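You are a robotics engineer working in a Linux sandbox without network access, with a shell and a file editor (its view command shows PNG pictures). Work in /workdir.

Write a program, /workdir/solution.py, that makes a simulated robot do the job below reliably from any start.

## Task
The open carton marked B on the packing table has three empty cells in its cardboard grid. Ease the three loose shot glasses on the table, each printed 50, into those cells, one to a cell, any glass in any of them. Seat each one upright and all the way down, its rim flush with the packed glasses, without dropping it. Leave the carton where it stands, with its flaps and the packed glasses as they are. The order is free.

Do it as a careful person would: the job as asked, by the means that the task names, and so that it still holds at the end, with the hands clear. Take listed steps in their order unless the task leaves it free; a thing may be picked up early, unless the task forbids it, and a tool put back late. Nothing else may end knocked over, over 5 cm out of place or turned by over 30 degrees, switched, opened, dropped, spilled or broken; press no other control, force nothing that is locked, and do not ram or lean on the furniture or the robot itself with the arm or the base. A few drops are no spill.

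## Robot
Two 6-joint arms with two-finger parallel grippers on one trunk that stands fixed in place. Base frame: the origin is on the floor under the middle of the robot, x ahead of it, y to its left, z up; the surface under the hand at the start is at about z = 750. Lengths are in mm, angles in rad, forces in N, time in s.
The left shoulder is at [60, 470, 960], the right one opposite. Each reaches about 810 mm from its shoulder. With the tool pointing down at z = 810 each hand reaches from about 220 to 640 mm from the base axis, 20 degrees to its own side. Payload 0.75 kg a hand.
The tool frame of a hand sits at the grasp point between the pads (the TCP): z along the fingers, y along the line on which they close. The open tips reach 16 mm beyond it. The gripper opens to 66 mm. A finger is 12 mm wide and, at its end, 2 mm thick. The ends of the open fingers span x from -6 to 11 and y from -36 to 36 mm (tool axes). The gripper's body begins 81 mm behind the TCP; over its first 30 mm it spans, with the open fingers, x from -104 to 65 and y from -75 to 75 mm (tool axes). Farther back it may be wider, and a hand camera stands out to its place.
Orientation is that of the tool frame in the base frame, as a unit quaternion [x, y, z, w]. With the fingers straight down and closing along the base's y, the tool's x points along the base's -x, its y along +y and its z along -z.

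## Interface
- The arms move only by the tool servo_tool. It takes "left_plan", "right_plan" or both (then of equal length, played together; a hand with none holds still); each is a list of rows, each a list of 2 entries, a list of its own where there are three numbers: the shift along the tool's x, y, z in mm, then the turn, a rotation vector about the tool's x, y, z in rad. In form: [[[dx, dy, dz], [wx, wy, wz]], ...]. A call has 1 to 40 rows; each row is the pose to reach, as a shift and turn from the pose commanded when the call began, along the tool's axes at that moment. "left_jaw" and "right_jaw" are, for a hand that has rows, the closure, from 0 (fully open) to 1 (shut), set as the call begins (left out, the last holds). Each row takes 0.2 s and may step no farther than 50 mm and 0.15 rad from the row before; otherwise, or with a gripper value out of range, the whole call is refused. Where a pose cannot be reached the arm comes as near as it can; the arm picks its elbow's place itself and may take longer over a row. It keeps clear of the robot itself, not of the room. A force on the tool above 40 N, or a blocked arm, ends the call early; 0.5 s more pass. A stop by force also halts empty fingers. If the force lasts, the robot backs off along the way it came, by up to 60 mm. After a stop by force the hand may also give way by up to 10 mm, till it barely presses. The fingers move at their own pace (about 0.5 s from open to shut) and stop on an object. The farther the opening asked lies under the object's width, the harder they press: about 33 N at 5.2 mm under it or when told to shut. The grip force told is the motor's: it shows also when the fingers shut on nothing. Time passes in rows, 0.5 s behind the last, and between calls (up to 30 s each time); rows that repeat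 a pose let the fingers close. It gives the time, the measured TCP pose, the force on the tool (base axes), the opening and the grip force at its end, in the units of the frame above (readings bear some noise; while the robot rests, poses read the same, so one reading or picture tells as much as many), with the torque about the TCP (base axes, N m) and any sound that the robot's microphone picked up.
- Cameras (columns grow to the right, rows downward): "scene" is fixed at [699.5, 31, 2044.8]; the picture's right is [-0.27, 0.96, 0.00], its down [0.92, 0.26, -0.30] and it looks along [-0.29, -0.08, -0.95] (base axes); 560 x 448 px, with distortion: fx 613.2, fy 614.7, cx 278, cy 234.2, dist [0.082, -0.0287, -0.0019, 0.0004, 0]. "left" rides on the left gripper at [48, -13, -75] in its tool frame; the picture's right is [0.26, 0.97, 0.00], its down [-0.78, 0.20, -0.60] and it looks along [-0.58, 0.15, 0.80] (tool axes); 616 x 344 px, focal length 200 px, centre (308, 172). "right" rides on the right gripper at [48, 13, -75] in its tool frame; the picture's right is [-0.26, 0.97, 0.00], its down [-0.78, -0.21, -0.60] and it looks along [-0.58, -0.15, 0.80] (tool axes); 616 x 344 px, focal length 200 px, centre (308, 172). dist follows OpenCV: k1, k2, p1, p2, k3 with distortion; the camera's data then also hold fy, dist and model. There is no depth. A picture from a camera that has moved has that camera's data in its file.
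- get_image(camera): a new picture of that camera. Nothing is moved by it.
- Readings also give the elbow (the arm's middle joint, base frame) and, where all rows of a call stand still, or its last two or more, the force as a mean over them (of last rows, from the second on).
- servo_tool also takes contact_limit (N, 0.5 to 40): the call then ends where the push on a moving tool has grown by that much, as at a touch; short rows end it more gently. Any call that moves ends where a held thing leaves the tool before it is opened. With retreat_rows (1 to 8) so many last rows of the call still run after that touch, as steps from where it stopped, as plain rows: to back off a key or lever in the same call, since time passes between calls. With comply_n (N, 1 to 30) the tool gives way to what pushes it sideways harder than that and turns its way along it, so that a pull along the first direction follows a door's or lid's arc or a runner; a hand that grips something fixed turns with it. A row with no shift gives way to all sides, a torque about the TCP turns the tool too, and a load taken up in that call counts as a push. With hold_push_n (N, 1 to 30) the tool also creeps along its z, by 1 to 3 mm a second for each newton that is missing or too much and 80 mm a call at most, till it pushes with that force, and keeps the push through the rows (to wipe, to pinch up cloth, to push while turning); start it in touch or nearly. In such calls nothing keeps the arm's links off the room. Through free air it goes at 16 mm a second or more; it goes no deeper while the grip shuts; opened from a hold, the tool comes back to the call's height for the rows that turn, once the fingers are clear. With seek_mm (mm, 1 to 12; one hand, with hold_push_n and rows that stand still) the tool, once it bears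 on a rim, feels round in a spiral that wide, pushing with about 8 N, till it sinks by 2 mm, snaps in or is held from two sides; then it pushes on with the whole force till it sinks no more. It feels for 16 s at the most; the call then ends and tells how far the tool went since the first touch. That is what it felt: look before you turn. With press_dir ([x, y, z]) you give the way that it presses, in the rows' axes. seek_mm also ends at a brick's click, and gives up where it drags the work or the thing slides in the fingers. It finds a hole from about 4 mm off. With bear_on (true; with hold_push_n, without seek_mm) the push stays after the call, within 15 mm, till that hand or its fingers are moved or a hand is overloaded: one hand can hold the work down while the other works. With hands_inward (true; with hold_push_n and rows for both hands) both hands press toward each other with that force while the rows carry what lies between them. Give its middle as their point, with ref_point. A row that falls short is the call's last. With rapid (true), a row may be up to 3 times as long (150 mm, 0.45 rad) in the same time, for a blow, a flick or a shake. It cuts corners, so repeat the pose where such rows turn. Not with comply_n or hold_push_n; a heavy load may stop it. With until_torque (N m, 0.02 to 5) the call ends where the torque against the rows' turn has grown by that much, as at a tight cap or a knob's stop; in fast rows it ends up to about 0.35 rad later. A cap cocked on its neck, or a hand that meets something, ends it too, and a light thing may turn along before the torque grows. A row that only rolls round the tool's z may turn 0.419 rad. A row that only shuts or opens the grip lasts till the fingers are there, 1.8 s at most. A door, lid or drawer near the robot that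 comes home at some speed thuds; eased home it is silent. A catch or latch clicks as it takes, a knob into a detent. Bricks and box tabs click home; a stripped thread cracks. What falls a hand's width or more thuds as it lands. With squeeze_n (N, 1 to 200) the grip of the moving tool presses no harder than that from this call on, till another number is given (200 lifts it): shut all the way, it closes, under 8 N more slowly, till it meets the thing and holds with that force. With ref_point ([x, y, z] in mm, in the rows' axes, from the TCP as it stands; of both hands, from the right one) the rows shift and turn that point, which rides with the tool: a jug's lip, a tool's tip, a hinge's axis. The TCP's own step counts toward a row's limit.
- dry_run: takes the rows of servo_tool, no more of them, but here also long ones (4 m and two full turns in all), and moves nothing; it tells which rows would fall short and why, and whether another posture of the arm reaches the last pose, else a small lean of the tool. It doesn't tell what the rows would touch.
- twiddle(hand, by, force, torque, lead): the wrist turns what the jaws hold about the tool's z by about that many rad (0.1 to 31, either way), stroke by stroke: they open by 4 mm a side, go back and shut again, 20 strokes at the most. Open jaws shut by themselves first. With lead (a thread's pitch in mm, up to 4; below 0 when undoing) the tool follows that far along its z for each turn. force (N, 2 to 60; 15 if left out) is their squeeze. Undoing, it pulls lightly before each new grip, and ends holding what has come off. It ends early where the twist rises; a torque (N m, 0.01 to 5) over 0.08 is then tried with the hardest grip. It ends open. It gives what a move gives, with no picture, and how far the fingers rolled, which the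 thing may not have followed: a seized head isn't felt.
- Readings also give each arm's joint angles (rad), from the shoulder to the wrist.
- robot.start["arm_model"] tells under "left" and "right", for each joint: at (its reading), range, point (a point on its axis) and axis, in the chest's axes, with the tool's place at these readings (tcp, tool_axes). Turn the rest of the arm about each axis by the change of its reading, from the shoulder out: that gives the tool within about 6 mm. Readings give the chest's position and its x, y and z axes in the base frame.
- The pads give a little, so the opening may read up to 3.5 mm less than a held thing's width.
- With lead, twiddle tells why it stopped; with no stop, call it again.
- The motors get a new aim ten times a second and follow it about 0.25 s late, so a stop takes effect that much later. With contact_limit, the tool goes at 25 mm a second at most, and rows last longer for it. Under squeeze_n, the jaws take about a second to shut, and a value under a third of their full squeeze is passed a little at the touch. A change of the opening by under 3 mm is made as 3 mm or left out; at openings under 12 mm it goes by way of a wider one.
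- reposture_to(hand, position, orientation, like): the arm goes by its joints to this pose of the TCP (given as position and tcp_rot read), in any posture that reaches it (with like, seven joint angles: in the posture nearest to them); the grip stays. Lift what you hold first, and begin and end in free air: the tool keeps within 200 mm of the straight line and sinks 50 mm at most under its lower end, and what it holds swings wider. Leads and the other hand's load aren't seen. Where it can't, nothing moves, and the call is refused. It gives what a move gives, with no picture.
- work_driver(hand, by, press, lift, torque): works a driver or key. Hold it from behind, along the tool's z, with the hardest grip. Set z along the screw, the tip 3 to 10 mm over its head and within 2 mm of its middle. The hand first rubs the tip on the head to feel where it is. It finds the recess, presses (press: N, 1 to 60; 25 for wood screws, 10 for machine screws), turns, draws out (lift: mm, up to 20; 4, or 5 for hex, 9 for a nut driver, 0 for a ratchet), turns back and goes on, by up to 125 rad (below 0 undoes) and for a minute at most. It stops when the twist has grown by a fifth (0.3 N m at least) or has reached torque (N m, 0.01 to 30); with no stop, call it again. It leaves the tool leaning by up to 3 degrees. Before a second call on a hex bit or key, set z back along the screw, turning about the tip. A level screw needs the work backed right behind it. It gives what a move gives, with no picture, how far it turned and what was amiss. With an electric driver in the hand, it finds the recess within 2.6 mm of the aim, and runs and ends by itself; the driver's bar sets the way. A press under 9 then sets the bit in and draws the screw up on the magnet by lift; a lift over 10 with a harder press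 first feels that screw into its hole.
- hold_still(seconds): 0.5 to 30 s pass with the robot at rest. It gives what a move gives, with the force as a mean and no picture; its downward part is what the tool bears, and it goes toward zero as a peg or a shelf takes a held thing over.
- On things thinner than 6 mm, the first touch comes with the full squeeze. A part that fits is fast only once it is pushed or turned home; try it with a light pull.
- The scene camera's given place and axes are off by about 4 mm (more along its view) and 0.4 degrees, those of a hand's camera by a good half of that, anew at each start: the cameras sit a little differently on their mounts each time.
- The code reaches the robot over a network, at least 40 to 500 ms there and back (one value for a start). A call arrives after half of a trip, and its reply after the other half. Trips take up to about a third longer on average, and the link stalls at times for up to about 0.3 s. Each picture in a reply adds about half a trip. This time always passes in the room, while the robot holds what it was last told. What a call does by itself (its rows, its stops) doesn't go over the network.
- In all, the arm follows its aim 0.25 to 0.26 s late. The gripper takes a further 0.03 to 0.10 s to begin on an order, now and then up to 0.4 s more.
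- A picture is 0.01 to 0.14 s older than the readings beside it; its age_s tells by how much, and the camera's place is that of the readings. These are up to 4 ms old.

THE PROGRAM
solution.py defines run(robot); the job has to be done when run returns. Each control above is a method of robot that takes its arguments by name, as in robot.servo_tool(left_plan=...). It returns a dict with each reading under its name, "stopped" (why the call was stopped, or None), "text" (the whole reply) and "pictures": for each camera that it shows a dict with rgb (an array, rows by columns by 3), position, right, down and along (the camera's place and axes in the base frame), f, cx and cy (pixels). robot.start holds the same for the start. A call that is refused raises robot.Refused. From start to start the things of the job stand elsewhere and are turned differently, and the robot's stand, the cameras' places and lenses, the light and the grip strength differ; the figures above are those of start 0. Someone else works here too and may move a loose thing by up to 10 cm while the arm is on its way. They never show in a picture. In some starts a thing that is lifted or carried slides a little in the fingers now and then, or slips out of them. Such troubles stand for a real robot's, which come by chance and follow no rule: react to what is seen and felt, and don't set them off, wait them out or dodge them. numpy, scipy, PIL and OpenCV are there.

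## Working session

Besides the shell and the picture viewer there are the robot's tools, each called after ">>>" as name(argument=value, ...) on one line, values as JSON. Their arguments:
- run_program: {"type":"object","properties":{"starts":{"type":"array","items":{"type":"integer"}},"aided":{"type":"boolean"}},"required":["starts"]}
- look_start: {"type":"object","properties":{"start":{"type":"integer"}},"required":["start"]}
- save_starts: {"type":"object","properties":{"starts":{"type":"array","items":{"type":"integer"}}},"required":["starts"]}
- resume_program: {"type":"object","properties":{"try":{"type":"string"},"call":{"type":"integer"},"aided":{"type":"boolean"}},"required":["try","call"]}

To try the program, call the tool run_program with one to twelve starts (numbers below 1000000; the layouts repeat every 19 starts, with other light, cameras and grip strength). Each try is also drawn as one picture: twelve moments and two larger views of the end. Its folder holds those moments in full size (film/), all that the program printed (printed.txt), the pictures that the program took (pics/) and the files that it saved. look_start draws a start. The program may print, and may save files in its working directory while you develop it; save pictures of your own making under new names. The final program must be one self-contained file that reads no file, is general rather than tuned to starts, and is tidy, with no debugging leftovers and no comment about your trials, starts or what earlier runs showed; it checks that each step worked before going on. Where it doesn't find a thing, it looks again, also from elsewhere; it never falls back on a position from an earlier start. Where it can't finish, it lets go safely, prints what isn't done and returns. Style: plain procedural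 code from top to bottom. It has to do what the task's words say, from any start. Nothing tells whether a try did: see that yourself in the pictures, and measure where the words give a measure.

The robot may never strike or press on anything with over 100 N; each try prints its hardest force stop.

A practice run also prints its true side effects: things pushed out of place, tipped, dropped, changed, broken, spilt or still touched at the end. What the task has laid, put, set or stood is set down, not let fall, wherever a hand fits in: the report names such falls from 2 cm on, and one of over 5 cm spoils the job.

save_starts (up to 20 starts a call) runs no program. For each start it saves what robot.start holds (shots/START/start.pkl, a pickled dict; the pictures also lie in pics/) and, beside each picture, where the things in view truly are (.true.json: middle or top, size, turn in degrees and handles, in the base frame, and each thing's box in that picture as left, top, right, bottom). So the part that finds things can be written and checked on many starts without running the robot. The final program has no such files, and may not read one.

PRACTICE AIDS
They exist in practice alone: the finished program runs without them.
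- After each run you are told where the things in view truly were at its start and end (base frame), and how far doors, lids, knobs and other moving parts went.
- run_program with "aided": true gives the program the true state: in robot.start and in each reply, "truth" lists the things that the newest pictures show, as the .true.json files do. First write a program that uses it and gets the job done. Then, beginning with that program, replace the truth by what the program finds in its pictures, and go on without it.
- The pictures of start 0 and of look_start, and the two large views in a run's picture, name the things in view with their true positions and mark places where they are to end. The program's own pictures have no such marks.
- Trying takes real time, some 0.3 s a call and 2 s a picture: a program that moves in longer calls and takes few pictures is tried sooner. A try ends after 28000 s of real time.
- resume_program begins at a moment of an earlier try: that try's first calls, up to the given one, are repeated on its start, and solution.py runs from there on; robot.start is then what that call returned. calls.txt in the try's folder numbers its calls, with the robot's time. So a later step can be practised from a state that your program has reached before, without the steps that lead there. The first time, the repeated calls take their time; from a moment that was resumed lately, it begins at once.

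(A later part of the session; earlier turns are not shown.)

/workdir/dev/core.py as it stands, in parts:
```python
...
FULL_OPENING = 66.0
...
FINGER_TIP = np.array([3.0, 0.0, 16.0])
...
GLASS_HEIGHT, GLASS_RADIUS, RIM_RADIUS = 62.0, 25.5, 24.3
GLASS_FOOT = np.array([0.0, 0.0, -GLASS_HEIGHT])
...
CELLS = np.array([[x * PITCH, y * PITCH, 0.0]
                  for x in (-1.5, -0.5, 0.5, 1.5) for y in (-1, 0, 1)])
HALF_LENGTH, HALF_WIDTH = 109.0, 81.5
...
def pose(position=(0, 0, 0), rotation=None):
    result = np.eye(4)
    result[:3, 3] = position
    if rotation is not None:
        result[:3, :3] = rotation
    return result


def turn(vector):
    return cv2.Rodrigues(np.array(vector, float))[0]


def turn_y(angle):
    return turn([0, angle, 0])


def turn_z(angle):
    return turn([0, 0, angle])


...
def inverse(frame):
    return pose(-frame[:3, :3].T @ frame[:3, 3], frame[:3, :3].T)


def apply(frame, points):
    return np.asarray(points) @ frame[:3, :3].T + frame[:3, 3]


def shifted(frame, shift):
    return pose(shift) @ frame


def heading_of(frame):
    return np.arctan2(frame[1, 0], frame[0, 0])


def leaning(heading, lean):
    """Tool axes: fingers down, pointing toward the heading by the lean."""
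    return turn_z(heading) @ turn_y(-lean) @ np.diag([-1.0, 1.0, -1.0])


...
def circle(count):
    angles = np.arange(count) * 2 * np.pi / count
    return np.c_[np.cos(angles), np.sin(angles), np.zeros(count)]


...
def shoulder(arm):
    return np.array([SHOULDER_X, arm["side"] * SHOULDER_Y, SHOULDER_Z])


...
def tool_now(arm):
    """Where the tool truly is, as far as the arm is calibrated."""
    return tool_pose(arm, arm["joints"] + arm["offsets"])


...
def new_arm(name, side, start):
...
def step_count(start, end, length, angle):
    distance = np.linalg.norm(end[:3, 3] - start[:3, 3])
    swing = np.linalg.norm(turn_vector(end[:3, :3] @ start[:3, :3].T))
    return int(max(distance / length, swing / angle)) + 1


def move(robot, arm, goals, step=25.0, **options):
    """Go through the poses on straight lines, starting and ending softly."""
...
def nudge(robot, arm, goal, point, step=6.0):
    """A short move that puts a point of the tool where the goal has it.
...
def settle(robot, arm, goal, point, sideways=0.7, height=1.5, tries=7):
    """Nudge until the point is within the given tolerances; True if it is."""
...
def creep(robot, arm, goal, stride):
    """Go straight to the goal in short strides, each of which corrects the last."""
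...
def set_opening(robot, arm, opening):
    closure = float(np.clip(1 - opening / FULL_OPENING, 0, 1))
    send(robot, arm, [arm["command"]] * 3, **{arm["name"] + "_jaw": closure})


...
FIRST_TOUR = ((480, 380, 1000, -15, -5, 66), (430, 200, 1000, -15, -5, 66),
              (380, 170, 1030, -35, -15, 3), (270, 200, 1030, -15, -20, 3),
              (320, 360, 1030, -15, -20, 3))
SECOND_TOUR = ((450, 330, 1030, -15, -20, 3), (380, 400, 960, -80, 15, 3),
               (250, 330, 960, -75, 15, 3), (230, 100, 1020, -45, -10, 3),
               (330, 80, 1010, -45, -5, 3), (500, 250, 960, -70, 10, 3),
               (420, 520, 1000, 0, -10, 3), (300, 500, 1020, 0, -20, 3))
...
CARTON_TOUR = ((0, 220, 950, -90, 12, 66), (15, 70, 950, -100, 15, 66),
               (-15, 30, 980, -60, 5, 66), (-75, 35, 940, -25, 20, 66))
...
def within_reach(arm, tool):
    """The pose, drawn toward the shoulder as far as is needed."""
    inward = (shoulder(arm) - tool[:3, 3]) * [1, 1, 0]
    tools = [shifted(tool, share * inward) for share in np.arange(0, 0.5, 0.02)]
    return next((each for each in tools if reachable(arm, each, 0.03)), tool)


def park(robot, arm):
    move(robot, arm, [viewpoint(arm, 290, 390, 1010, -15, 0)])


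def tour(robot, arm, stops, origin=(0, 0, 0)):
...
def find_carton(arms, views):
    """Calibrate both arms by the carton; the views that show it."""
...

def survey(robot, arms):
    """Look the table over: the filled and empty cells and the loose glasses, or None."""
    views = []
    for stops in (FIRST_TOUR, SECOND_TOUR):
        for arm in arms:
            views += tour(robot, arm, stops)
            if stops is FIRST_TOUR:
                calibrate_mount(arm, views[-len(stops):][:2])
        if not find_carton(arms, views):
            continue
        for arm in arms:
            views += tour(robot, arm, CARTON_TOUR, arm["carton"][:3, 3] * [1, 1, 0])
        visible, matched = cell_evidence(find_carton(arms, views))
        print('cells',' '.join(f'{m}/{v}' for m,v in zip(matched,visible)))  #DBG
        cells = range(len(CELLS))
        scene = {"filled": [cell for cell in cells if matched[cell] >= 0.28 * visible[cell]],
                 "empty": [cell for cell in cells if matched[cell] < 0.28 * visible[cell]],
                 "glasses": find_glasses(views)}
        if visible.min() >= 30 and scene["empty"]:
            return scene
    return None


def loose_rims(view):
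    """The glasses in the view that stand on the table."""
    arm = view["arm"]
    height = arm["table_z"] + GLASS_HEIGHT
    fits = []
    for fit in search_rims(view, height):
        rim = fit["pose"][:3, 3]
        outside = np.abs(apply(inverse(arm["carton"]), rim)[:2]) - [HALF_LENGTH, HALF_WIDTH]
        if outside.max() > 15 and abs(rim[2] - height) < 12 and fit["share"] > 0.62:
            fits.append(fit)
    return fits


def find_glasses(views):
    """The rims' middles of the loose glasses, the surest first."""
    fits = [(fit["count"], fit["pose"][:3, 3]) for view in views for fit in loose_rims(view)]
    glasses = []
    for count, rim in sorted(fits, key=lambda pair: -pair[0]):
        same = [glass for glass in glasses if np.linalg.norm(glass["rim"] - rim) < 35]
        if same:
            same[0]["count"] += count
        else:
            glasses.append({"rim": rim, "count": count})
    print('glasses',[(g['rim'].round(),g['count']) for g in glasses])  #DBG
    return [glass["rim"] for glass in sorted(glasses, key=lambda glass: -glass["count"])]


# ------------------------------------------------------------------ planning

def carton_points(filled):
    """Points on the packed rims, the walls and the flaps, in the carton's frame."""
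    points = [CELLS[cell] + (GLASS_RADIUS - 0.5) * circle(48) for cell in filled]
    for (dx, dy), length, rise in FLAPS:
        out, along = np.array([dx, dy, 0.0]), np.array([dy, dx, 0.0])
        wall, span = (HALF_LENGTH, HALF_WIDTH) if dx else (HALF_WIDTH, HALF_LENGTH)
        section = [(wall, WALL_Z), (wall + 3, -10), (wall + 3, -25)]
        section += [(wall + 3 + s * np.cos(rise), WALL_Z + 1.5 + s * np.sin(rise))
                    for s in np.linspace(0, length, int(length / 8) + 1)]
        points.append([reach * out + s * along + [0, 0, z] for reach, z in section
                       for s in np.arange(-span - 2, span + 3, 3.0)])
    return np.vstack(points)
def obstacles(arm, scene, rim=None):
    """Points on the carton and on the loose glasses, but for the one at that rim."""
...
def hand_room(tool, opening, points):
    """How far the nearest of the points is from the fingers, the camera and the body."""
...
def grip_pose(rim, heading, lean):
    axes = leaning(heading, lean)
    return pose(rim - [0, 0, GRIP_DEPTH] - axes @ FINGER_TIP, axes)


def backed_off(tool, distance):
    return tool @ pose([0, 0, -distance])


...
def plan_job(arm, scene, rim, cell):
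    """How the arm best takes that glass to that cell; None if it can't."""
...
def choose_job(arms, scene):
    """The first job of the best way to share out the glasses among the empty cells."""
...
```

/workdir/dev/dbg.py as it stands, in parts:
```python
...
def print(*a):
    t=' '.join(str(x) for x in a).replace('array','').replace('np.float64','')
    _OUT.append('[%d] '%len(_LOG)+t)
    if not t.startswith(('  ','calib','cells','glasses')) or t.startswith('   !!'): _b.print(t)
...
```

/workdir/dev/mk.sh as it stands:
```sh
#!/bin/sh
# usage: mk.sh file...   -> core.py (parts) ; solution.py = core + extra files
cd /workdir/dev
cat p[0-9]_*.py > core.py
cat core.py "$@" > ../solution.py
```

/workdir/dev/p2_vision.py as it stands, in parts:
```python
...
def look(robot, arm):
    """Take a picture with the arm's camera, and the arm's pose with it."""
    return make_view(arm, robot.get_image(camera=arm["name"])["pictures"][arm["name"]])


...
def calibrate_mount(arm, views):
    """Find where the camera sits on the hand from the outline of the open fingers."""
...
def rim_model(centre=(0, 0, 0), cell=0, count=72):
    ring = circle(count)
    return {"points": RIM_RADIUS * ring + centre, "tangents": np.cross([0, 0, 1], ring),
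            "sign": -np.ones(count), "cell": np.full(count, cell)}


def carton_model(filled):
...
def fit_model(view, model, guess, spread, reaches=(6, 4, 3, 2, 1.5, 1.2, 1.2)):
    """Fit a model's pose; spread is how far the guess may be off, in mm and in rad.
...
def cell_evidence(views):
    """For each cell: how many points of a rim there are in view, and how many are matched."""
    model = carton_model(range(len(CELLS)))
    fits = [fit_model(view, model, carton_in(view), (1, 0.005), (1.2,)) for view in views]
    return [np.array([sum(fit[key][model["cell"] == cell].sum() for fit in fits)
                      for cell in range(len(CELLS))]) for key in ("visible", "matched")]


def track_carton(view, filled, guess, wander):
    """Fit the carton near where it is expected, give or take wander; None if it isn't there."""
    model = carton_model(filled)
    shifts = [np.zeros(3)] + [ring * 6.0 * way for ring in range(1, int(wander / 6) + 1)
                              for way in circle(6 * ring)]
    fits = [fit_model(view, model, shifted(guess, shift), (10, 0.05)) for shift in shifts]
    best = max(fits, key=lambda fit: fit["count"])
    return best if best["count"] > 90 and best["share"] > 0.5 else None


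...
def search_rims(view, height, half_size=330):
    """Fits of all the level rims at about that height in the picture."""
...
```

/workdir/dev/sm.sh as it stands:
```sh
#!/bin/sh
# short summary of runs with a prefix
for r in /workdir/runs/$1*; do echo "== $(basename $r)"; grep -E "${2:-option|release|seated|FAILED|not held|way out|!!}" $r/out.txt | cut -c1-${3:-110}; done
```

```bash
cd /workdir/dev && python3 - <<'EOF'
s=open('p2_vision.py').read()
s=s.replace('''    return best if best["count"] > 90 and best["share"] > 0.5 else None''','''    expected = np.linalg.norm(best["pose"][:3, 3] - guess[:3, 3]) < 3
    return best if best["count"] > 90 and best["share"] > (0.3 if expected else 0.42) else None''')
open('p2_vision.py','w').write(s)

s=open('p3_plan.py').read()
a=s.index('def survey('); b=s.index('# ------------------------------------------------------------------ planning')
s=s[:a]+'''def loose_rims(view):
    """Fits of the rims in the view that may be glasses standing on the table."""
    arm = view["arm"]
    height = arm["table_z"] + GLASS_HEIGHT
    fits = []
    for fit in search_rims(view, height):
        rim = fit["pose"][:3, 3]
        outside = np.abs(apply(inverse(arm["carton"]), rim)[:2]) - [HALF_LENGTH, HALF_WIDTH]
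        if outside.max() > 15 and abs(rim[2] - height) < 9:
            fits.append(fit)
    return fits


def find_glasses(views):
    """The middles of the loose glasses' rims, the surest first."""
    fits = [(fit["count"] * (fit["share"] - 0.45), fit["pose"][:3, 3])
            for view in views for fit in loose_rims(view)]
    glasses = []
    for weight, rim in sorted(fits, key=lambda pair: -pair[0]):
        same = [glass for glass in glasses if np.linalg.norm(glass["rim"] - rim) < 35]
        if same:
            same[0]["weight"] += weight
        else:
            glasses.append({"rim": rim, "weight": weight})
    glasses.sort(key=lambda glass: -glass["weight"])
    print('glasses',[(g['rim'].round(),round(g['weight'])) for g in glasses])  #DBG
    return [glass["rim"] for glass in glasses if glass["weight"] > 10]


def survey(robot, arms):
    """Look the table over: the filled and empty cells and the loose glasses, or None."""
    views, scene = [], None
    for stops in (FIRST_TOUR, SECOND_TOUR):
        for arm in arms:
            views += tour(robot, arm, stops)
            if stops is FIRST_TOUR:
                calibrate_mount(arm, views[-len(stops):][:2])
        if not find_carton(arms, views):
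            continue
        for arm in arms:
            views += tour(robot, arm, CARTON_TOUR, arm["carton"][:3, 3] * [1, 1, 0])
        visible, matched = cell_evidence(find_carton(arms, views))
        print('cells',' '.join(f'{m}/{v}' for m,v in zip(matched,visible)))  #DBG
        if visible.min() < 30:
            continue
        filled = matched / visible > 0.47 * np.median(matched / visible)
        empty = list(np.flatnonzero(~filled))
        scene = {"filled": list(np.flatnonzero(filled)), "empty": empty,
                 "glasses": find_glasses(views)[:len(empty)]}
        if len(scene["glasses"]) == len(empty):
            break
    return scene


'''+s[b:]
open('p3_plan.py','w').write(s)
EOF
cat > p4_job.py <<'EOF'
# -------------------------------------------------------------------- taking

def see_rim(view, guesses, spread):
    """The pose of the rim that is expected at one of the guesses; None if none is seen."""
    best = None
    for guess in guesses:
        for reaches in ((3, 2, 1.5, 1.2, 1.2), (10, 7, 4, 3, 2, 1.5, 1.2, 1.2)):
            fit = fit_model(view, rim_model(), guess, spread, reaches)
            if fit["count"] >= 24 and (best is None or fit["count"] > best["count"]):
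                best = fit
        if best and best["share"] > 0.8:
            break
    print('   see',best and (best['count'],round(best['share'],2)))  #DBG
    return best["pose"] if best and best["share"] > 0.5 else None


def note_glasses(scene, view):
    """Bring the scene's glasses up to date with those in the view, and give these."""
    def near(rim, others):
        return any(np.linalg.norm(rim - other) < 35 for other in others)

    rims = [fit["pose"][:3, 3] for fit in loose_rims(view)
            if fit["share"] > (0.5 if near(fit["pose"][:3, 3], scene["glasses"]) else 0.8)]
    scene["glasses"] = rims + [old for old in scene["glasses"] if not near(old, rims)]
    return rims


def job_grip(job):
    return grip_pose(job["rim"], job["take_heading"], job["lean"])


def rise(robot, arm):
    """Draw the hand back along its fingers and up, above all that is on the table."""
    tool = tool_now(arm)
    back = backed_off(tool, max(arm["table_z"] + 135 - tool[2, 3], 0))
    up = shifted(back, [0, 0, max(arm["table_z"] + 185 - back[2, 3], 0)])
    move(robot, arm, [back, within_reach(arm, up)], step=15)


def come_over(robot, job, scene):
    """Hover over the job's glass and plan anew by a near look; None if the glass is gone."""
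    arm = job["arm"]
    for _ in range(4):
        hover = backed_off(job_grip(job), 70)
        move(robot, arm, [within_reach(arm, shifted(hover, [0, 0, 45])), hover],
             **{arm["name"] + "_jaw": 0.0})
        rims = note_glasses(scene, look(robot, arm))
        rim = min(rims, key=lambda each: np.linalg.norm(each - job["rim"]), default=None)
        print('  over',job['rim'],'sees',rims)  #DBG
        if rim is None or np.linalg.norm(rim - job["rim"]) > 35:
            return None
        job = plan_job(arm, scene, rim, job["cell"])
        if job is None or step_count(hover, backed_off(job_grip(job), 70), 20.0, 0.2) == 1:
            return job
        rise(robot, arm)
    return None


def close_on(robot, job):
    """Come down round the glass and grip it; its pose in the tool's frame, or None."""
    arm = job["arm"]
    move(robot, arm, [backed_off(job_grip(job), 34)], step=12)
    for backs in ((), (20, 10, 4, 1)):
        for back in backs:
            nudge(robot, arm, backed_off(job_grip(job), back), FINGER_TIP)
        rim = see_rim(look(robot, arm), [pose(job["rim"])], (5, 0.01))
        print('  rim',None if rim is None else rim[:3,3]-job['rim'])  #DBG
        if rim is None or np.linalg.norm(rim[:3, 3] - job["rim"]) > 6:
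            return None
        job["rim"] = rim[:3, 3]
    settle(robot, arm, job_grip(job), FINGER_TIP, 1.2, 1.2)
    set_opening(robot, arm, 0)
    held = see_held(look(robot, arm), inverse(tool_now(arm)) @ pose(job["rim"]))
    if held is None or not 4 < grip_depth(held) < 11:
        set_opening(robot, arm, FULL_OPENING)
        return None
    return held


def gripping(arm):
    return 42 < arm["opening"] < 56 and arm["grip_force"] > 8


def grip_depth(held):
    return -apply(inverse(held), FINGER_TIP)[2]


def see_held(view, held):
    """The pose in the tool's frame of the glass between the fingers; None if there is none."""
    if not gripping(view["arm"]):
        print('  not held',view['opening'],view['arm']['grip_force'])  #DBG
        return None
    tool = tool_now(view["arm"])
    guesses = [tool @ pose(FINGER_TIP, turn_y(swing)) @ pose(-FINGER_TIP) @ held
               @ pose([0, 0, slide]) for swing in (0, -0.2, 0.2) for slide in (0, -5, 5)]
    rim = see_rim(view, guesses, (4, 0.04))
    if rim is None:
        print('  not held: unseen')  #DBG
        return held
    print('  held',apply(inverse(tool),rim[:3,3]),'depth %.1f'%grip_depth(inverse(tool)@rim),'axis',np.degrees(rim[:2,2]),view['opening'])  #DBG
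    return inverse(tool) @ rim


# ------------------------------------------------------------------ carrying

def way_out(arm, scene, rim):
    """The shortest level shift that brings a glass out from under the flaps."""
    points = obstacles(arm, scene, rim)
    points = points[np.linalg.norm(points - rim, axis=1) < 150]
    above = points[:, 2] > rim[2] + 8

    def room(shift, among):
        return np.linalg.norm((among - rim - shift)[:, :2], axis=1).min(initial=1e3)

    for shift in (length * way for length in range(0, 80, 4) for way in circle(24)):
        if room(shift, points[above]) > GLASS_RADIUS + 10 and all(
                room(share * shift, points[~above]) > GLASS_RADIUS + 1 for share in (0.5, 1)):
            return shift
    return np.zeros(3)


def upright(glass):
    """The pose turned by the least that sets its z straight up."""
    axis = np.cross(glass[:3, 2], [0, 0, 1])
    size = np.linalg.norm(axis)
    swing = axis * np.arctan2(size, glass[2, 2]) / max(size, 1e-9)
    return pose(glass[:3, 3], turn(swing) @ glass[:3, :3])


def carry_path(arm, points, held, place, swing):
    """Tool poses that lift the glass over the points and carry it upright to above a place."""
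    start = upright(tool_now(arm) @ held)
    rims = np.linspace(start[:3, 3], place, 10)
    gaps = np.linalg.norm(points[:, None, :2] - rims[None, :, :2], axis=2).min(axis=1)
    rims[:, 2] = (points[gaps < GLASS_RADIUS + 18, 2].max(initial=arm["table_z"])
                  + GLASS_HEIGHT + 20)
    return [pose(rim, turn_z(share * swing) @ start[:3, :3]) @ inverse(held)
            for rim, share in zip(rims, np.linspace(0, 1, len(rims)))]


def lift(robot, job, scene, held):
    """Lift the glass clear of the flaps; its pose in the hand, or None if it is lost."""
    arm = job["arm"]
    shift = way_out(arm, scene, job["rim"])
    job["free_place"] = job["rim"] + shift
    if shift.any():
        print('  way out',shift)  #DBG
        clear = shifted(tool_now(arm), [0, 0, 6])
        creep(robot, arm, clear, 3.0)
        creep(robot, arm, shifted(clear, shift), 6.0)
    if gripping(arm):
        seat = apply(arm["carton"], CELLS[job["cell"]])
        path = carry_path(arm, obstacles(arm, scene, job["rim"]), held, seat, 0.0)
        move(robot, arm, path[:1], step=15)
    return see_held(look(robot, arm), held)


def carry(robot, arm, points, held, place, heading):
    """Bring the glass above a place; True if it got there."""
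    for _ in range(3):
        bearing = np.arctan2(*(tool_now(arm)[:3, 3] - shoulder(arm))[1::-1])
        now = heading_of(turn_z(np.pi / 2 + bearing).T @ tool_now(arm)[:3, [1, 2, 0]]) + bearing
        if gripping(arm) and move(robot, arm, carry_path(arm, points, held, place, heading - now),
                                  step=20):
            return True
    return False


def set_down(robot, job, scene, held):
    """Stand the glass on the table where it was lifted, and let go."""
    arm, place = job["arm"], job["free_place"]
    print('  SET DOWN')  #DBG
    carry(robot, arm, obstacles(arm, scene, job["rim"]), held, place, job["take_heading"])
    held = see_held(look(robot, arm), held)
    if held is not None:
        goal = pose(place, upright(tool_now(arm) @ held)[:3, :3]) @ inverse(held)
        move(robot, arm, [shifted(goal, [0, 0, 15])], step=12)
        for height in (8, 3, 0, -1.5):
            nudge(robot, arm, shifted(goal, [0, 0, height]), FINGER_TIP)
    set_opening(robot, arm, FULL_OPENING)


# ------------------------------------------------------------------- seating

def update_carton(view, scene):
    """Take the carton's pose from the view; False if it isn't seen near its place."""
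    arm = view["arm"]
    fit = (track_carton(view, scene["filled"], arm["carton"], 6)
           or track_carton(view, scene["filled"], arm["carton"], 24))
    print('  carton',fit and (fit['count'],round(fit['share'],2),fit['pose'][:3,3]-arm['carton'][:3,3],np.degrees(fit['pose'][:2,2])))  #DBG
    if fit:
        arm["carton"] = fit["pose"]
    return fit is not None


def over_cell(arm, cell, held, height):
    """The tool pose that has the glass upright on the cell's axis, that far above its seat."""
    return pose(apply(arm["carton"], CELLS[cell]) + [0, 0, height],
                upright(tool_now(arm) @ held)[:3, :3]) @ inverse(held)


def glass_place(arm, cell, held):
    """How high the glass is above its seat, and how far its foot is off the cell's axis."""
    glass, seat = tool_now(arm) @ held, apply(arm["carton"], CELLS[cell])
    return glass[2, 3] - seat[2], np.linalg.norm((apply(glass, GLASS_FOOT) - seat)[:2])


def lower(robot, arm, cell, held, height):
    """Bring the glass to that height, aiming the part of it that is level with the divider."""
    point = apply(held, GLASS_FOOT * np.clip(height / GLASS_HEIGHT, 0, 1))
    goal = over_cell(arm, cell, held, height)
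    nudge(robot, arm, goal, point, step=4)
    print('   low %.1f'%height,apply(tool_now(arm),point)-apply(goal,point))  #DBG
    return glass_place(arm, cell, held)


def enter_cell(robot, arm, cell, held):
    """Ease the foot in between the dividers; False if it bears on something."""
    height, off = lower(robot, arm, cell, held, 80)
    stalls = 0
    for _ in range(25):
        if height < 46 or stalls == 2 or not gripping(arm):
            break
        before, aimed = height, off < 1.5 or not 54 < height < 74
        height, off = lower(robot, arm, cell, held, height - (7 if aimed else 0.5))
        stalls = stalls + 1 if aimed and before - 2.5 < height < 70 else 0
    return height < 46


def release_height(arm, cell, held):
    """How low the glass can go while the fingers can still open clear of the divider."""
    tops = carton_model([])["points"]
    points = apply(arm["carton"], np.vstack([tops + edge for edge in circle(4)]))
    for height in np.arange(0, 12, 0.5):
        if hand_room(over_cell(arm, cell, held, height), 54.0, points) > 0.8:
            break
    return height


def seat_glass(robot, job, scene, held):
    """Ease the glass down its cell and let go.

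    Gives None once the hand is empty, or the glass's pose in the hand if it is still held.
    """
    arm, cell = job["arm"], job["cell"]
    for _ in range(4):
        lower(robot, arm, cell, held, 90)
        view = look(robot, arm)
        held = see_held(view, held)
        if held is None or not update_carton(view, scene) or not well_held(job, held):
            return held
        lead = arm["lead"]
        entered = enter_cell(robot, arm, cell, held)
        held = see_held(look(robot, arm), held)
        if held is None:
            return None
        if entered and glass_place(arm, cell, held)[1] < 7:
            break
        print('  RETRY ENTRY',entered,glass_place(arm,cell,held))  #DBG
        arm["lead"] = lead
        creep(robot, arm, shifted(tool_now(arm), [0, 0, 90 - glass_place(arm, cell, held)[0]]), 8.0)
    else:
        return held
    lowest = release_height(arm, cell, held)
    for goal in lowest + np.array([28, 15, 7, 3, 0, 0, 0]):
        if gripping(arm) and glass_place(arm, cell, held)[0] > goal + 0.7:
            lower(robot, arm, cell, held, goal)
    print('  release at',np.round(glass_place(arm,cell,held),1),'for',lowest)  #DBG
    if gripping(arm):
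        set_opening(robot, arm, arm["opening"] + 4)
    print('  opened',arm['opening'],arm['grip_force'])  #DBG
    creep(robot, arm, shifted(tool_now(arm), [0, 0, 13]), 4.0)
    set_opening(robot, arm, min(arm["opening"], 40))
    return None


def well_held(job, held):
    """Whether the glass still sits in the fingers much as it was taken."""
    lean = np.arccos(np.clip(-held[2, 2], -1, 1))
    return 2.5 < grip_depth(held) < 13 and abs(lean - job["lean"]) < 0.15


def height_in_cell(view, cell):
    """How far the rim in that cell stands above the packed rims; None if none is seen."""
    carton = view["arm"]["carton"]
    fits = [fit_model(view, rim_model(), carton @ pose(CELLS[cell] + [0, 0, height]),
                      (1.5, 0.01), (2, 1.5, 1.2, 1.2)) for height in range(0, 40, 2)]
    best = max(fits, key=lambda fit: fit["count"])
    print('  seated',best['count'],round(best['share'],2),apply(inverse(carton),best['pose'][:3,3])-CELLS[cell],[f['count'] for f in fits])  #DBG
    return apply(inverse(carton), best["pose"][:3, 3])[2] if best["count"] >= 24 else None


# ------------------------------------------------------------------- the job

def pack_glass(robot, job, scene):
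    """Take one glass to its cell; True if it is then seen flush in it."""
    arm, cell = job["arm"], job["cell"]
    job = come_over(robot, job, scene)
    held = job and close_on(robot, job)
    if held is None:
        return False
    held = lift(robot, job, scene, held)
    if held is not None and well_held(job, held) and carry(
            robot, arm, obstacles(arm, scene, job["rim"]), held,
            apply(arm["carton"], CELLS[cell]), job["put_heading"]):
        held = seat_glass(robot, job, scene, held)
    if held is not None:
        set_down(robot, job, scene, held)
        return False
    move(robot, arm, [backed_off(shifted(tool_now(arm), [0, 0, 10]), 30)], step=12)
    set_opening(robot, arm, FULL_OPENING)
    view = look(robot, arm)
    height = height_in_cell(view, cell) if update_carton(view, scene) else None
    if height is None or height > 3:
        return False
    scene["empty"].remove(cell)
    scene["filled"].append(cell)
    scene["glasses"] = [rim for rim in scene["glasses"] if np.linalg.norm(rim - job["rim"]) > 35]
    return True


def run(robot):
    arms = [new_arm("right", -1, robot.start), new_arm("left", 1, robot.start)]
    scene = None
    for _ in range(5):
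        scene = survey(robot, arms)
        while scene and scene["empty"]:
            job = choose_job(arms, scene)
            if job is None:
                break
            packed = pack_glass(robot, job, scene)
            rise(robot, job["arm"])
            park(robot, job["arm"])
            if not packed:
                print('FAILED')  #DBG
                break
        if scene and not scene["empty"]:
            print("All cells hold a glass, flush with the packed ones.")
            return
    if scene is None:
        print("Not done: the carton's grid was not found.")
    else:
        print(f"Not done: {len(scene['empty'])} of the cells are still empty.")
EOF
./mk.sh dbg.py; python3 - <<'EOF'
import sys; sys.path.insert(0,'/workdir/dev')
from core import *
for h,l,b in ((0.3,0.2,0.5),(-2.5,0.5,-1.0),(2.6,0,1.0)):
    R=leaning(h,l); print(h,heading_of(turn_z(np.pi / 2 + b).T @ R[:3, [1, 2, 0]]) + b)
EOF
```

```text
0.3 0.30000000000000004
-2.5 -2.5
2.6 2.6
```

>>> run_program(starts=[0,25,46,69,108,131])

```text
start 0: the program ran to its end; ended at 341 s after 186 calls; force stops 0; side effects: none; picture: runs/011_start0/film.png
truly, at the start (base frame, mm): glass middle [375.0, 83.0, 781.0], turned 93.0 degrees; carton B top [370.0, -69.0, 753.0], turned 180.0 degrees; glass middle [383.0, -296.0, 781.0], turned -90.0 degrees; glass middle [499.0, 237.0, 781.0], turned 87.0 degrees; carton b wide flap middle [370.0, -202.0, 829.0], turned to 170.0 degrees (shut 0.0, open 170.0); carton b near dust flap middle [248.0, -69.0, 834.0], turned to 125.0 degrees (shut 0.0, open 125.0); glass middle [342.0, -124.0, 784.0], turned -173.0 degrees; glass middle [287.0, -124.0, 784.0], turned -18.0 degrees; divider middle [370.0, -69.0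, 781.0], turned 180.0 degrees; carton b far dust flap middle [488.0, -69.0, 836.0], turned to 112.0 degrees (shut 0.0, open 125.0); carton b narrow flap middle [370.0, 47.0, 826.0], turned to 170.0 degrees (shut 0.0, open 170.0); glass middle [287.0, -69.0, 784.0], turned -144.0 degrees; glass middle [397.0, -69.0, 784.0], turned -118.0 degrees; carton middle [370.0, -69.0, 784.0], turned 180.0 degrees; glass middle [452.0, -124.0, 784.0], turned -33.0 degrees; glass middle [342.0, -14.0, 784.0], turned 37.0 degrees
truly, at the end (base frame, mm): glass middle [397.0, -13.0, 784.0], turned 92.0 degrees; carton B top [370.0, -69.0, 753.0], turned 180.0 degrees; glass middle [400.0, -122.0, 784.0], turned -103.0 degrees; glass middle [340.0, -68.0, 784.0], turned 71.0 degrees; carton b wide flap middle [370.0, -202.0, 829.0], turned to 170.0 degrees (shut 0.0, open 170.0); parcel scale tare button middle [494.0, 315.0, 769.0], slid to -0.0 (shut 0.0, open 2.0); glass middle [287.0, -124.0, 784.0], turned -18.0 degrees; glass middle [342.0, -124.0, 784.0], turned -173.0 degrees; carton b near dust flap middle [248.0, -69.0, 834.0], turned to 125.0 degrees (shut 0.0, open 125.0); glass middle [452.0, -124.0, 784.0], turned -33.0 degrees; parcel scale middle [580.0, 370.0, 759.0], turned -90.0 degrees; carton b narrow flap middle [370.0, 47.0, 826.0], turned to 170.0 degrees (shut 0.0, open 170.0); glass middle [287.0, -69.0, 784.0], turned -144.0 degrees; divider middle [369.0, -69.0, 781.0], turned -179.0 degrees; carton middle [370.0, -69.0, 784.0], turned 180.0 degrees; glass middle [397.0, -69.0, 784.0], turned -118.0 degrees
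truly, parts that move: carton b wide flap turns from 0 (shut) to 170 (open) degrees: 170 at the start, 170 to 170 on the way, 170 at the end; carton b near dust flap turns from 0 (shut) to 125 (open) degrees: 125 at the start, 125 to 125 on the way, 125 at the end; carton b far dust flap turns from 0 (shut) to 125 (open) degrees: 112 at the start, 112 to 112 on the way, 112 at the end; carton b narrow flap turns from 0 (shut) to 170 (open) degrees: 170 at the start, 170 to 170 on the way, 170 at the end; parcel scale tare button slides from 0 (shut) to 2 (open) mm: -0 at the start, -0 to -0 on the way, -0 at the end; label printer print button slides from 0 (shut) to 2 (open) mm: -0 at the start, -0 to -0 on the way, -0 at the end
All cells hold a glass, flush with the packed ones.

start 25: the program ran to its end; ended at 323 s after 187 calls; force stops 0; side effects: none; picture: runs/011_start25/film.png
truly, at the start (base frame, mm): glass middle [237.0, 214.0, 781.0], turned 177.0 degrees; carton B top [320.0, -50.0, 753.0], turned -180.0 degrees; glass middle [264.0, -249.0, 781.0], turned 91.0 degrees; glass middle [332.0, 130.0, 781.0], turned -93.0 degrees; carton b narrow flap middle [320.0, 66.0, 826.0], turned to 170.0 degrees (shut 0.0, open 170.0); glass middle [402.0, 5.0, 784.0], turned 33.0 degrees; carton b far dust flap middle [438.0, -50.0, 836.0], turned to 112.0 degrees (shut 0.0, open 125.0); glass middle [292.0, 5.0, 784.0], turned 37.0 degrees; carton b near dust flap middle [198.0, -50.0, 834.0], turned to 125.0 degrees (shut 0.0, open 125.0); carton b wide flap middle [320.0, -183.0, 829.0], turned to 170.0 degrees (shut 0.0, open 170.0); glass middle [402.0, -50.0, 784.0], turned 96.0 degrees; glass middle [347.0, -50.0, 784.0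], turned -118.0 degrees; divider middle [320.0, -50.0, 781.0], turned 180.0 degrees; glass middle [237.0, 5.0, 784.0], turned 120.0 degrees; carton middle [320.0, -50.0, 784.0], turned -180.0 degrees; glass middle [292.0, -105.0, 784.0], turned -173.0 degrees
truly, at the end (base frame, mm): glass middle [349.0, 4.0, 784.0], turned 174.0 degrees; carton B top [320.0, -50.0, 753.0], turned 180.0 degrees; glass middle [293.0, -51.0, 784.0], turned 50.0 degrees; glass middle [348.0, -105.0, 784.0], turned -80.0 degrees; carton b wide flap middle [320.0, -183.0, 829.0], turned to 170.0 degrees (shut 0.0, open 170.0); glass middle [293.0, -105.0, 784.0], turned -172.0 degrees; carton b narrow flap middle [320.0, 66.0, 826.0], turned to 170.0 degrees (shut 0.0, open 170.0); glass middle [237.0, -105.0, 784.0], turned -18.0 degrees; glass middle [402.0, -105.0, 784.0], turned -33.0 degrees; carton b near dust flap middle [198.0, -50.0, 834.0], turned to 125.0 degrees (shut 0.0, open 125.0); carton b far dust flap middle [438.0, -50.0, 836.0], turned to 112.0 degrees (shut 0.0, open 125.0); divider middle [319.0, -50.0, 781.0], turned 180.0 degrees; glass middle [237.0, -50.0, 784.0], turned -144.0 degrees; glass middle [347.0, -50.0, 784.0], turned -118.0 degrees; carton middle [320.0, -50.0, 784.0], turned 180.0 degrees; glass middle [402.0, -50.0, 784.0], turned 96.0 degrees
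truly, parts that move: carton b narrow flap turns from 0 (shut) to 170 (open) degrees: 170 at the start, 170 to 170 on the way, 170 at the end; carton b far dust flap turns from 0 (shut) to 125 (open) degrees: 112 at the start, 112 to 112 on the way, 112 at the end; carton b near dust flap turns from 0 (shut) to 125 (open) degrees: 125 at the start, 125 to 125 on the way, 125 at the end; carton b wide flap turns from 0 (shut) to 170 (open) degrees: 170 at the start, 170 to 170 on the way, 170 at the end; parcel scale tare button slides from 0 (shut) to 2 (open) mm: -0 at the start, -0 to -0 on the way, -0 at the end; label printer power button slides from 0 (shut) to 2 (open) mm: -0 at the start, -0 to -0 on the way, -0 at the end; label printer print button slides from 0 (shut) to 2 (open) mm: -0 at the start, -0 to -0 on the way, -0 at the end
All cells hold a glass, flush with the packed ones.

start 46: the program ran to its end; ended at 323 s after 189 calls; force stops 0; side effects: none; picture: runs/011_start46/film.png
truly, at the start (base frame, mm): glass middle [358.0, 164.0, 781.0], turned 88.0 degrees; carton B top [355.0, 0.0, 753.0], turned 180.0 degrees; glass middle [304.0, -358.0, 781.0], turned 97.0 degrees; glass middle [390.0, 265.0, 781.0], turned 180.0 degrees; carton b wide flap middle [355.0, -133.0, 829.0], turned to 170.0 degrees (shut 0.0, open 170.0); carton b narrow flap middle [355.0, 116.0, 826.0], turned to 170.0 degrees (shut 0.0, open 170.0); carton b near dust flap middle [233.0, 0.0, 834.0], turned to 125.0 degrees (shut 0.0, open 125.0); glass middle [327.0, -55.0, 784.0], turned -173.0 degrees; glass middle [272.0, -55.0, 784.0], turned -18.0 degrees; glass middle [328.0, 55.0, 784.0], turned 37.0 degrees; glass middle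 [273.0, 55.0, 784.0], turned 120.0 degrees; carton b far dust flap middle [473.0, 0.0, 836.0], turned to 112.0 degrees (shut 0.0, open 125.0); divider middle [355.0, 0.0, 781.0], turned 180.0 degrees; glass middle [437.0, -55.0, 784.0], turned -33.0 degrees; glass middle [382.0, 0.0, 784.0], turned -118.0 degrees; carton middle [355.0, 0.0, 784.0], turned 180.0 degrees
truly, at the end (base frame, mm): glass middle [326.0, 0.0, 784.0], turned 134.0 degrees; carton B top [355.0, 0.0, 753.0], turned 180.0 degrees; glass middle [384.0, -55.0, 784.0], turned 132.0 degrees; glass middle [383.0, 53.0, 784.0], turned 154.0 degrees; carton b wide flap middle [355.0, -133.0, 829.0], turned to 170.0 degrees (shut 0.0, open 170.0); carton b narrow flap middle [355.0, 116.0, 826.0], turned to 170.0 degrees (shut 0.0, open 170.0); glass middle [272.0, -55.0, 784.0], turned -18.0 degrees; glass middle [327.0, -55.0, 784.0], turned -173.0 degrees; glass middle [273.0, 55.0, 784.0], turned 120.0 degrees; glass middle [327.0, 55.0, 784.0], turned 38.0 degrees; carton b near dust flap middle [233.0, 0.0, 834.0], turned to 125.0 degrees (shut 0.0, open 125.0); glass middle [437.0, -55.0, 784.0], turned -33.0 degrees; glass middle [438.0, 55.0, 784.0], turned 33.0 degrees
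truly, parts that move: carton b wide flap turns from 0 (shut) to 170 (open) degrees: 170 at the start, 170 to 170 on the way, 170 at the end; carton b narrow flap turns from 0 (shut) to 170 (open) degrees: 170 at the start, 170 to 170 on the way, 170 at the end; carton b near dust flap turns from 0 (shut) to 125 (open) degrees: 125 at the start, 125 to 125 on the way, 125 at the end; carton b far dust flap turns from 0 (shut) to 125 (open) degrees: 112 at the start, 112 to 112 on the way, 112 at the end; parcel scale tare button slides from 0 (shut) to 2 (open) mm: -0 at the start, -0 to -0 on the way, -0 at the end
All cells hold a glass, flush with the packed ones.

start 69: the program ran to its end; ended at 300 s after 170 calls; force stops 0; side effects: none; picture: runs/011_start69/film.png
truly, at the start (base frame, mm): glass middle [328.0, 83.0, 781.0], turned -92.0 degrees; carton B top [320.0, -128.0, 753.0], turned 180.0 degrees; glass middle [315.0, -413.0, 781.0], turned 180.0 degrees; glass middle [328.0, 257.0, 781.0], turned 175.0 degrees; carton b narrow flap middle [320.0, -12.0, 826.0], turned to 170.0 degrees (shut 0.0, open 170.0); glass middle [292.0, -73.0, 784.0], turned 37.0 degrees; carton b wide flap middle [320.0, -261.0, 829.0], turned to 170.0 degrees (shut 0.0, open 170.0); glass middle [402.0, -73.0, 784.0], turned 33.0 degrees; carton b far dust flap middle [438.0, -128.0, 836.0], turned to 112.0 degrees (shut 0.0, open 125.0); glass middle [237.0, -73.0, 784.0], turned 120.0 degrees; divider middle [320.0, -128.0, 781.0], turned 180.0 degrees; glass middle [347.0, -128.0, 784.0], turned -118.0 degrees; carton b near dust flap middle [198.0, -128.0, 834.0], turned to 125.0 degrees (shut 0.0, open 125.0); carton middle [320.0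, -128.0, 784.0], turned 180.0 degrees; glass middle [402.0, -128.0, 784.0], turned 96.0 degrees; glass middle [402.0, -183.0, 784.0], turned -33.0 degrees
truly, at the end (base frame, mm): glass middle [293.0, -126.0, 784.0], turned -111.0 degrees; carton B top [320.0, -127.0, 753.0], turned 180.0 degrees; glass middle [348.0, -182.0, 784.0], turned -137.0 degrees; glass middle [345.0, -73.0, 784.0], turned 151.0 degrees; carton b wide flap middle [320.0, -260.0, 829.0], turned to 170.0 degrees (shut 0.0, open 170.0); glass middle [293.0, -182.0, 784.0], turned -173.0 degrees; glass middle [238.0, -182.0, 784.0], turned -18.0 degrees; carton b near dust flap middle [198.0, -127.0, 834.0], turned to 125.0 degrees (shut 0.0, open 125.0); glass middle [403.0, -182.0, 784.0], turned -34.0 degrees; carton b far dust flap middle [438.0, -127.0, 836.0], turned to 112.0 degrees (shut 0.0, open 125.0); divider middle [319.0, -127.0, 782.0], turned -179.0 degrees; parcel scale middle [530.0, 370.0, 759.0], turned -90.0 degrees; glass middle [238.0, -127.0, 784.0], turned -144.0 degrees; glass middle [348.0, -127.0, 784.0], turned -118.0 degrees; carton middle [320.0, -127.0, 784.0], turned 180.0 degrees; glass middle [403.0, -127.0, 784.0], turned 95.0 degrees
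truly, parts that move: carton b narrow flap turns from 0 (shut) to 170 (open) degrees: 170 at the start, 169.9 to 170 on the way, 169.9 at the end; carton b wide flap turns from 0 (shut) to 170 (open) degrees: 170 at the start, 170 to 170 on the way, 170 at the end; carton b far dust flap turns from 0 (shut) to 125 (open) degrees: 112 at the start, 112 to 112 on the way, 112 at the end; carton b near dust flap turns from 0 (shut) to 125 (open) degrees: 125 at the start, 125 to 125 on the way, 125 at the end; parcel scale tare button slides from 0 (shut) to 2 (open) mm: -0 at the start, -0 to -0 on the way, -0 at the end
All cells hold a glass, flush with the packed ones.

start 108: the program ran to its end; ended at 300 s after 178 calls; force stops 0; side effects: none; picture: runs/011_start108/film.png
truly, at the start (base frame, mm): glass middle [295.0, 231.0, 781.0], turned 180.0 degrees; carton B top [370.0, -14.0, 753.0], turned 180.0 degrees; glass middle [365.0, -299.0, 781.0], turned 180.0 degrees; glass middle [407.0, 150.0, 781.0], turned 8.0 degrees; carton b wide flap middle [370.0, -147.0, 829.0], turned to 170.0 degrees (shut 0.0, open 170.0); carton b near dust flap middle [248.0, -14.0, 834.0], turned to 125.0 degrees (shut 0.0, open 125.0); glass middle [342.0, -69.0, 784.0], turned -173.0 degrees; glass middle [287.0, -69.0, 784.0], turned -18.0 degrees; carton b far dust flap middle [488.0, -14.0, 836.0], turned to 112.0 degrees (shut 0.0, open 125.0); divider middle [370.0, -14.0, 781.0], turned 180.0 degrees; glass middle [287.0, -14.0, 784.0], turned -144.0 degrees; glass middle [397.0, -14.0, 784.0], turned -118.0 degrees; carton middle [370.0, -14.0, 784.0], turned 180.0 degrees; glass middle [452.0, -69.0, 784.0], turned -33.0 degrees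; glass middle [452.0, -14.0, 784.0], turned 96.0 degrees; glass middle [343.0, 41.0, 784.0], turned 37.0 degrees
truly, at the end (base frame, mm): glass middle [399.0, 41.0, 784.0], turned 167.0 degrees; carton B top [370.0, -14.0, 753.0], turned 180.0 degrees; glass middle [397.0, -68.0, 784.0], turned -154.0 degrees; glass middle [343.0, -13.0, 784.0], turned 50.0 degrees; carton b wide flap middle [370.0, -147.0, 829.0], turned to 170.0 degrees (shut 0.0, open 170.0); carton b narrow flap middle [370.0, 102.0, 826.0], turned to 170.0 degrees (shut 0.0, open 170.0); parcel scale middle [580.0, 420.0, 759.0], turned -90.0 degrees; glass middle [287.0, -69.0, 784.0], turned -18.0 degrees; glass middle [342.0, -69.0, 784.0], turned -173.0 degrees; glass middle [288.0, 41.0, 784.0], turned 120.0 degrees; glass middle [343.0, 41.0, 784.0], turned 37.0 degrees; carton b near dust flap middle [248.0, -14.0, 834.0], turned to 125.0 degrees (shut 0.0, open 125.0); glass middle [452.0, -69.0, 784.0], turned -33.0 degrees; glass middle [453.0, 41.0, 784.0], turned 33.0 degrees
truly, parts that move: carton b wide flap turns from 0 (shut) to 170 (open) degrees: 170 at the start, 170 to 170 on the way, 170 at the end; carton b near dust flap turns from 0 (shut) to 125 (open) degrees: 125 at the start, 125 to 125 on the way, 125 at the end; carton b far dust flap turns from 0 (shut) to 125 (open) degrees: 112 at the start, 112 to 112 on the way, 112 at the end; carton b narrow flap turns from 0 (shut) to 170 (open) degrees: 170 at the start, 170 to 170 on the way, 170 at the end; parcel scale tare button slides from 0 (shut) to 2 (open) mm: -0 at the start, -0 to -0 on the way, -0 at the end; label printer power button slides from 0 (shut) to 2 (open) mm: -0 at the start, -0 to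 -0 on the way, -0 at the end; label printer print button slides from 0 (shut) to 2 (open) mm: -0 at the start, -0 to -0 on the way, -0 at the end
All cells hold a glass, flush with the packed ones.

start 131: the program ran to its end; ended at 310 s after 177 calls; force stops 0; side effects: none; picture: runs/011_start131/film.png
truly, at the start (base frame, mm): glass middle [305.0, 248.0, 781.0], turned -4.0 degrees; carton B top [420.0, -32.0, 753.0], turned 180.0 degrees; glass middle [387.0, -393.0, 781.0], turned 93.0 degrees; glass middle [478.0, 206.0, 781.0], turned 1.0 degrees; carton b wide flap middle [420.0, -165.0, 829.0], turned to 170.0 degrees (shut 0.0, open 170.0); carton b near dust flap middle [298.0, -32.0, 834.0], turned to 125.0 degrees (shut 0.0, open 125.0); carton b narrow flap middle [420.0, 84.0, 826.0], turned to 170.0 degrees (shut 0.0, open 170.0); glass middle [337.0, -87.0, 784.0], turned -18.0 degrees; glass middle [392.0, -87.0, 784.0], turned -173.0 degrees; glass middle [337.0, -32.0, 784.0], turned -144.0 degrees; glass middle [338.0, 23.0, 784.0], turned 120.0 degrees; glass middle [393.0, 23.0, 784.0], turned 37.0 degrees; divider middle [420.0, -32.0, 781.0], turned 180.0 degrees; carton middle [420.0, -32.0, 784.0], turned 180.0 degrees; glass middle [447.0, -32.0, 784.0], turned -118.0 degrees; carton b far dust flap middle [538.0, -32.0, 836.0], turned to 112.0 degrees (shut 0.0, open 125.0)
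truly, at the end (base frame, mm): glass middle [392.0, -28.0, 784.0], turned -6.0 degrees; glass middle [446.0, -86.0, 784.0], turned 139.0 degrees; glass middle [447.0, 24.0, 784.0], turned -20.0 degrees; carton b wide flap middle [421.0, -163.0, 829.0], turned to 170.0 degrees (shut 0.0, open 170.0); carton b narrow flap middle [423.0, 86.0, 826.0], turned to 170.0 degrees (shut 0.0, open 170.0); glass middle [338.0, -85.0, 784.0], turned -18.0 degrees; glass middle [393.0, -85.0, 784.0], turned -172.0 degrees; carton b near dust flap middle [299.0, -29.0, 834.0], turned to 125.0 degrees (shut 0.0, open 125.0); glass middle [339.0, -30.0, 784.0], turned -144.0 degrees; glass middle [339.0, 25.0, 784.0], turned 120.0 degrees; glass middle [504.0, -86.0, 784.0], turned -34.0 degrees; glass middle [394.0, 25.0, 784.0], turned 38.0 degrees
truly, parts that move: carton b wide flap turns from 0 (shut) to 170 (open) degrees: 170 at the start, 170 to 170 on the way, 170 at the end; carton b near dust flap turns from 0 (shut) to 125 (open) degrees: 125 at the start, 125 to 125 on the way, 125 at the end; carton b narrow flap turns from 0 (shut) to 170 (open) degrees: 170 at the start, 170 to 170 on the way, 170 at the end; carton b far dust flap turns from 0 (shut) to 125 (open) degrees: 112 at the start, 112 to 112 on the way, 112 at the end; parcel scale tare button slides from 0 (shut) to 2 (open) mm: -0 at the start, -0 to -0 on the way, -0 at the end
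All cells hold a glass, flush with the packed ones.
```

```bash
cd /workdir/dev && cp ../solution.py ../sol_v1.py; ./sm.sh 011 "option|release|FAILED|not held|way out|!!|RETRY|SET" 78 | awk '{printf "%s | ", $0; if (/release|==/) print ""}' | sed 's/\[[0-9]*\]  *//g'; for r in ../runs/011*; do grep -h "held \[" $r/out.txt | sed 's/.*depth \([0-9.-]*\).*/\1/' | tr '\n' ' '; echo; done; grep -h "glasses" ../runs/011*/out.txt | cut -c1-200
```

```text
== 011_start0 | 
option right [ 378. -298.  813.] 6 [ 0. 67. 58.] [9.  1.5] | release at [2.5 2.4] for 2.0 | 
option left [505. 243. 815.] 4 [ 21. -27. -43.] [79.2  2.2] | release at [3.5 1.2] for 5.0 | 
option left [383.  89. 816.] 8 [ 36. -89. -90.] [ 7.6 -0.5] | way out [ 9.32 34.77  0.  ] | release at [5.9 0.8] for 6.0 | 
== 011_start108 | 
option right [ 356. -293.  816.] 6 [ 0. 31. 57.] [37.5  1. ] | release at [1.7 1.3] for 2.0 | 
option left [295. 236. 811.] 8 [  3. -45. -57.] [39.5  1.1] | release at [3.3 1.1] for 3.5 | 
option left [408. 157. 813.] 4 [ 15. -90. -47.] [9.8 2.2] | way out [ 6.21 23.18  0.  ] | release at [2.9 2.3] for 4.5 | 
== 011_start131 | 
option left [300. 248. 815.] 4 [ 18. -43. -45.] [86.1  3.1] | release at [2.9 1.3] for 4.0 | 
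option right [ 389. -394.  814.] 6 [ 3. 13. 59.] [72.   0.8] | release at [1.5 1.6] for 3.5 | 
option left [475. 202. 811.] 8 [ 15. -33. -56.] [35.6 -0.7] | release at [2.6 0.1] for 3.0 | 
== 011_start25 | 
option left [246. 221. 811.] 8 [  3. -53. -57.] [61.2  1.1] | release at [4.2 0.1] for 4.5 | 
option right [ 266. -249.  814.] 4 [18. 89. 46.] [9.8 2.9] | way out [ -5.18 -19.32   0.  ] | release at [4.6 1.4] for 4.5 | 
option left [340. 140. 814.] 6 [ 27. -62. -47.] [10.2  1. ] | way out [5.66 5.66 0.  ] | release at [4.2 0.4] for 5.5 | 
== 011_start46 | 
option left [383. 258. 811.] 8 [  0. -33. -59.] [32.1  1.6] | release at [3.6 1.1] for 4.0 | 
option right [ 298. -358.  814.] 6 [ 0. 25. 58.] [60.4  1.6] | release at [1.2 0.6] for 3.5 | 
option left [349. 159. 814.] 4 [ 15. -92. -47.] [9.1 3.4] | way out [12.   20.78  0.  ] | release at [2.7 1.9] for 3.5 | 
== 011_start69 | 
option right [ 315. -410.  815.] 6 [ 0. 13. 57.] [41.7  1.2] | release at [2.2 0.8] for 2.5 | 
option right [331.  79. 814.] 4 [18. 64. 50.] [9.2 1.9] | release at [4.5 0.8] for 4.5 | 
option left [333. 252. 814.] 8 [ 21. -39. -62.] [114.1  -0.8] | release at [6.7 1.3] for 7.0 | 
6.6 6.4 6.6 6.8 7.8 7.9 7.6 7.2 6.6 6.4 6.1 6.2 
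6.2 6.4 6.6 6.9 6.5 6.6 6.8 7.2 7.1 7.5 7.3 7.4 
6.7 6.9 6.6 6.4 7.5 7.4 7.9 8.0 5.9 5.9 5.9 5.6 
8.0 8.1 8.0 8.4 7.0 7.2 7.0 7.1 7.1 7.3 7.2 7.0 
8.0 8.2 8.1 8.9 6.8 6.9 7.3 7.6 5.9 6.0 5.8 5.9 
7.1 7.2 7.3 7.5 6.7 6.6 6.7 6.9 7.9 8.0 7.7 9.9 
[41] glasses [(([ 378., -298.,  813.]), 162), (([505., 243., 815.]), 62), (([383.,  89., 816.]), 40), (([772., 538., 815.]), 9), (([480., 199., 815.]), 5), (([802., 500., 814.]), 4), (([796., 463., 81
[40] glasses [(([295., 236., 811.]), 143), (([ 356., -293.,  816.]), 73), (([408., 157., 813.]), 63), (([783., 506., 811.]), 2), (([ 785., -344.,  809.]), 2)]
[40] glasses [(([473., 204., 813.]), 152), (([ 389., -394.,  814.]), 79), (([300., 248., 815.]), 49)]
[40] glasses [(([343., 139., 811.]), 133), (([246., 221., 811.]), 94), (([ 266., -249.,  814.]), 86), (([758.,  39., 812.]), 4), (([749., -40., 815.]), 1), (([797., 512., 809.]), 1), (([738., 291., 81
[40] glasses [(([383., 258., 811.]), 163), (([349., 159., 813.]), 64), (([ 298., -358.,  814.]), 61)]
[41] glasses [(([331.,  79., 814.]), 231), (([ 315., -410.,  815.]), 70), (([333., 252., 814.]), 40), (([ 728., -481.,  812.]), 13), (([706., -79., 821.]), 6), (([698., -26., 819.]), 1)]
```

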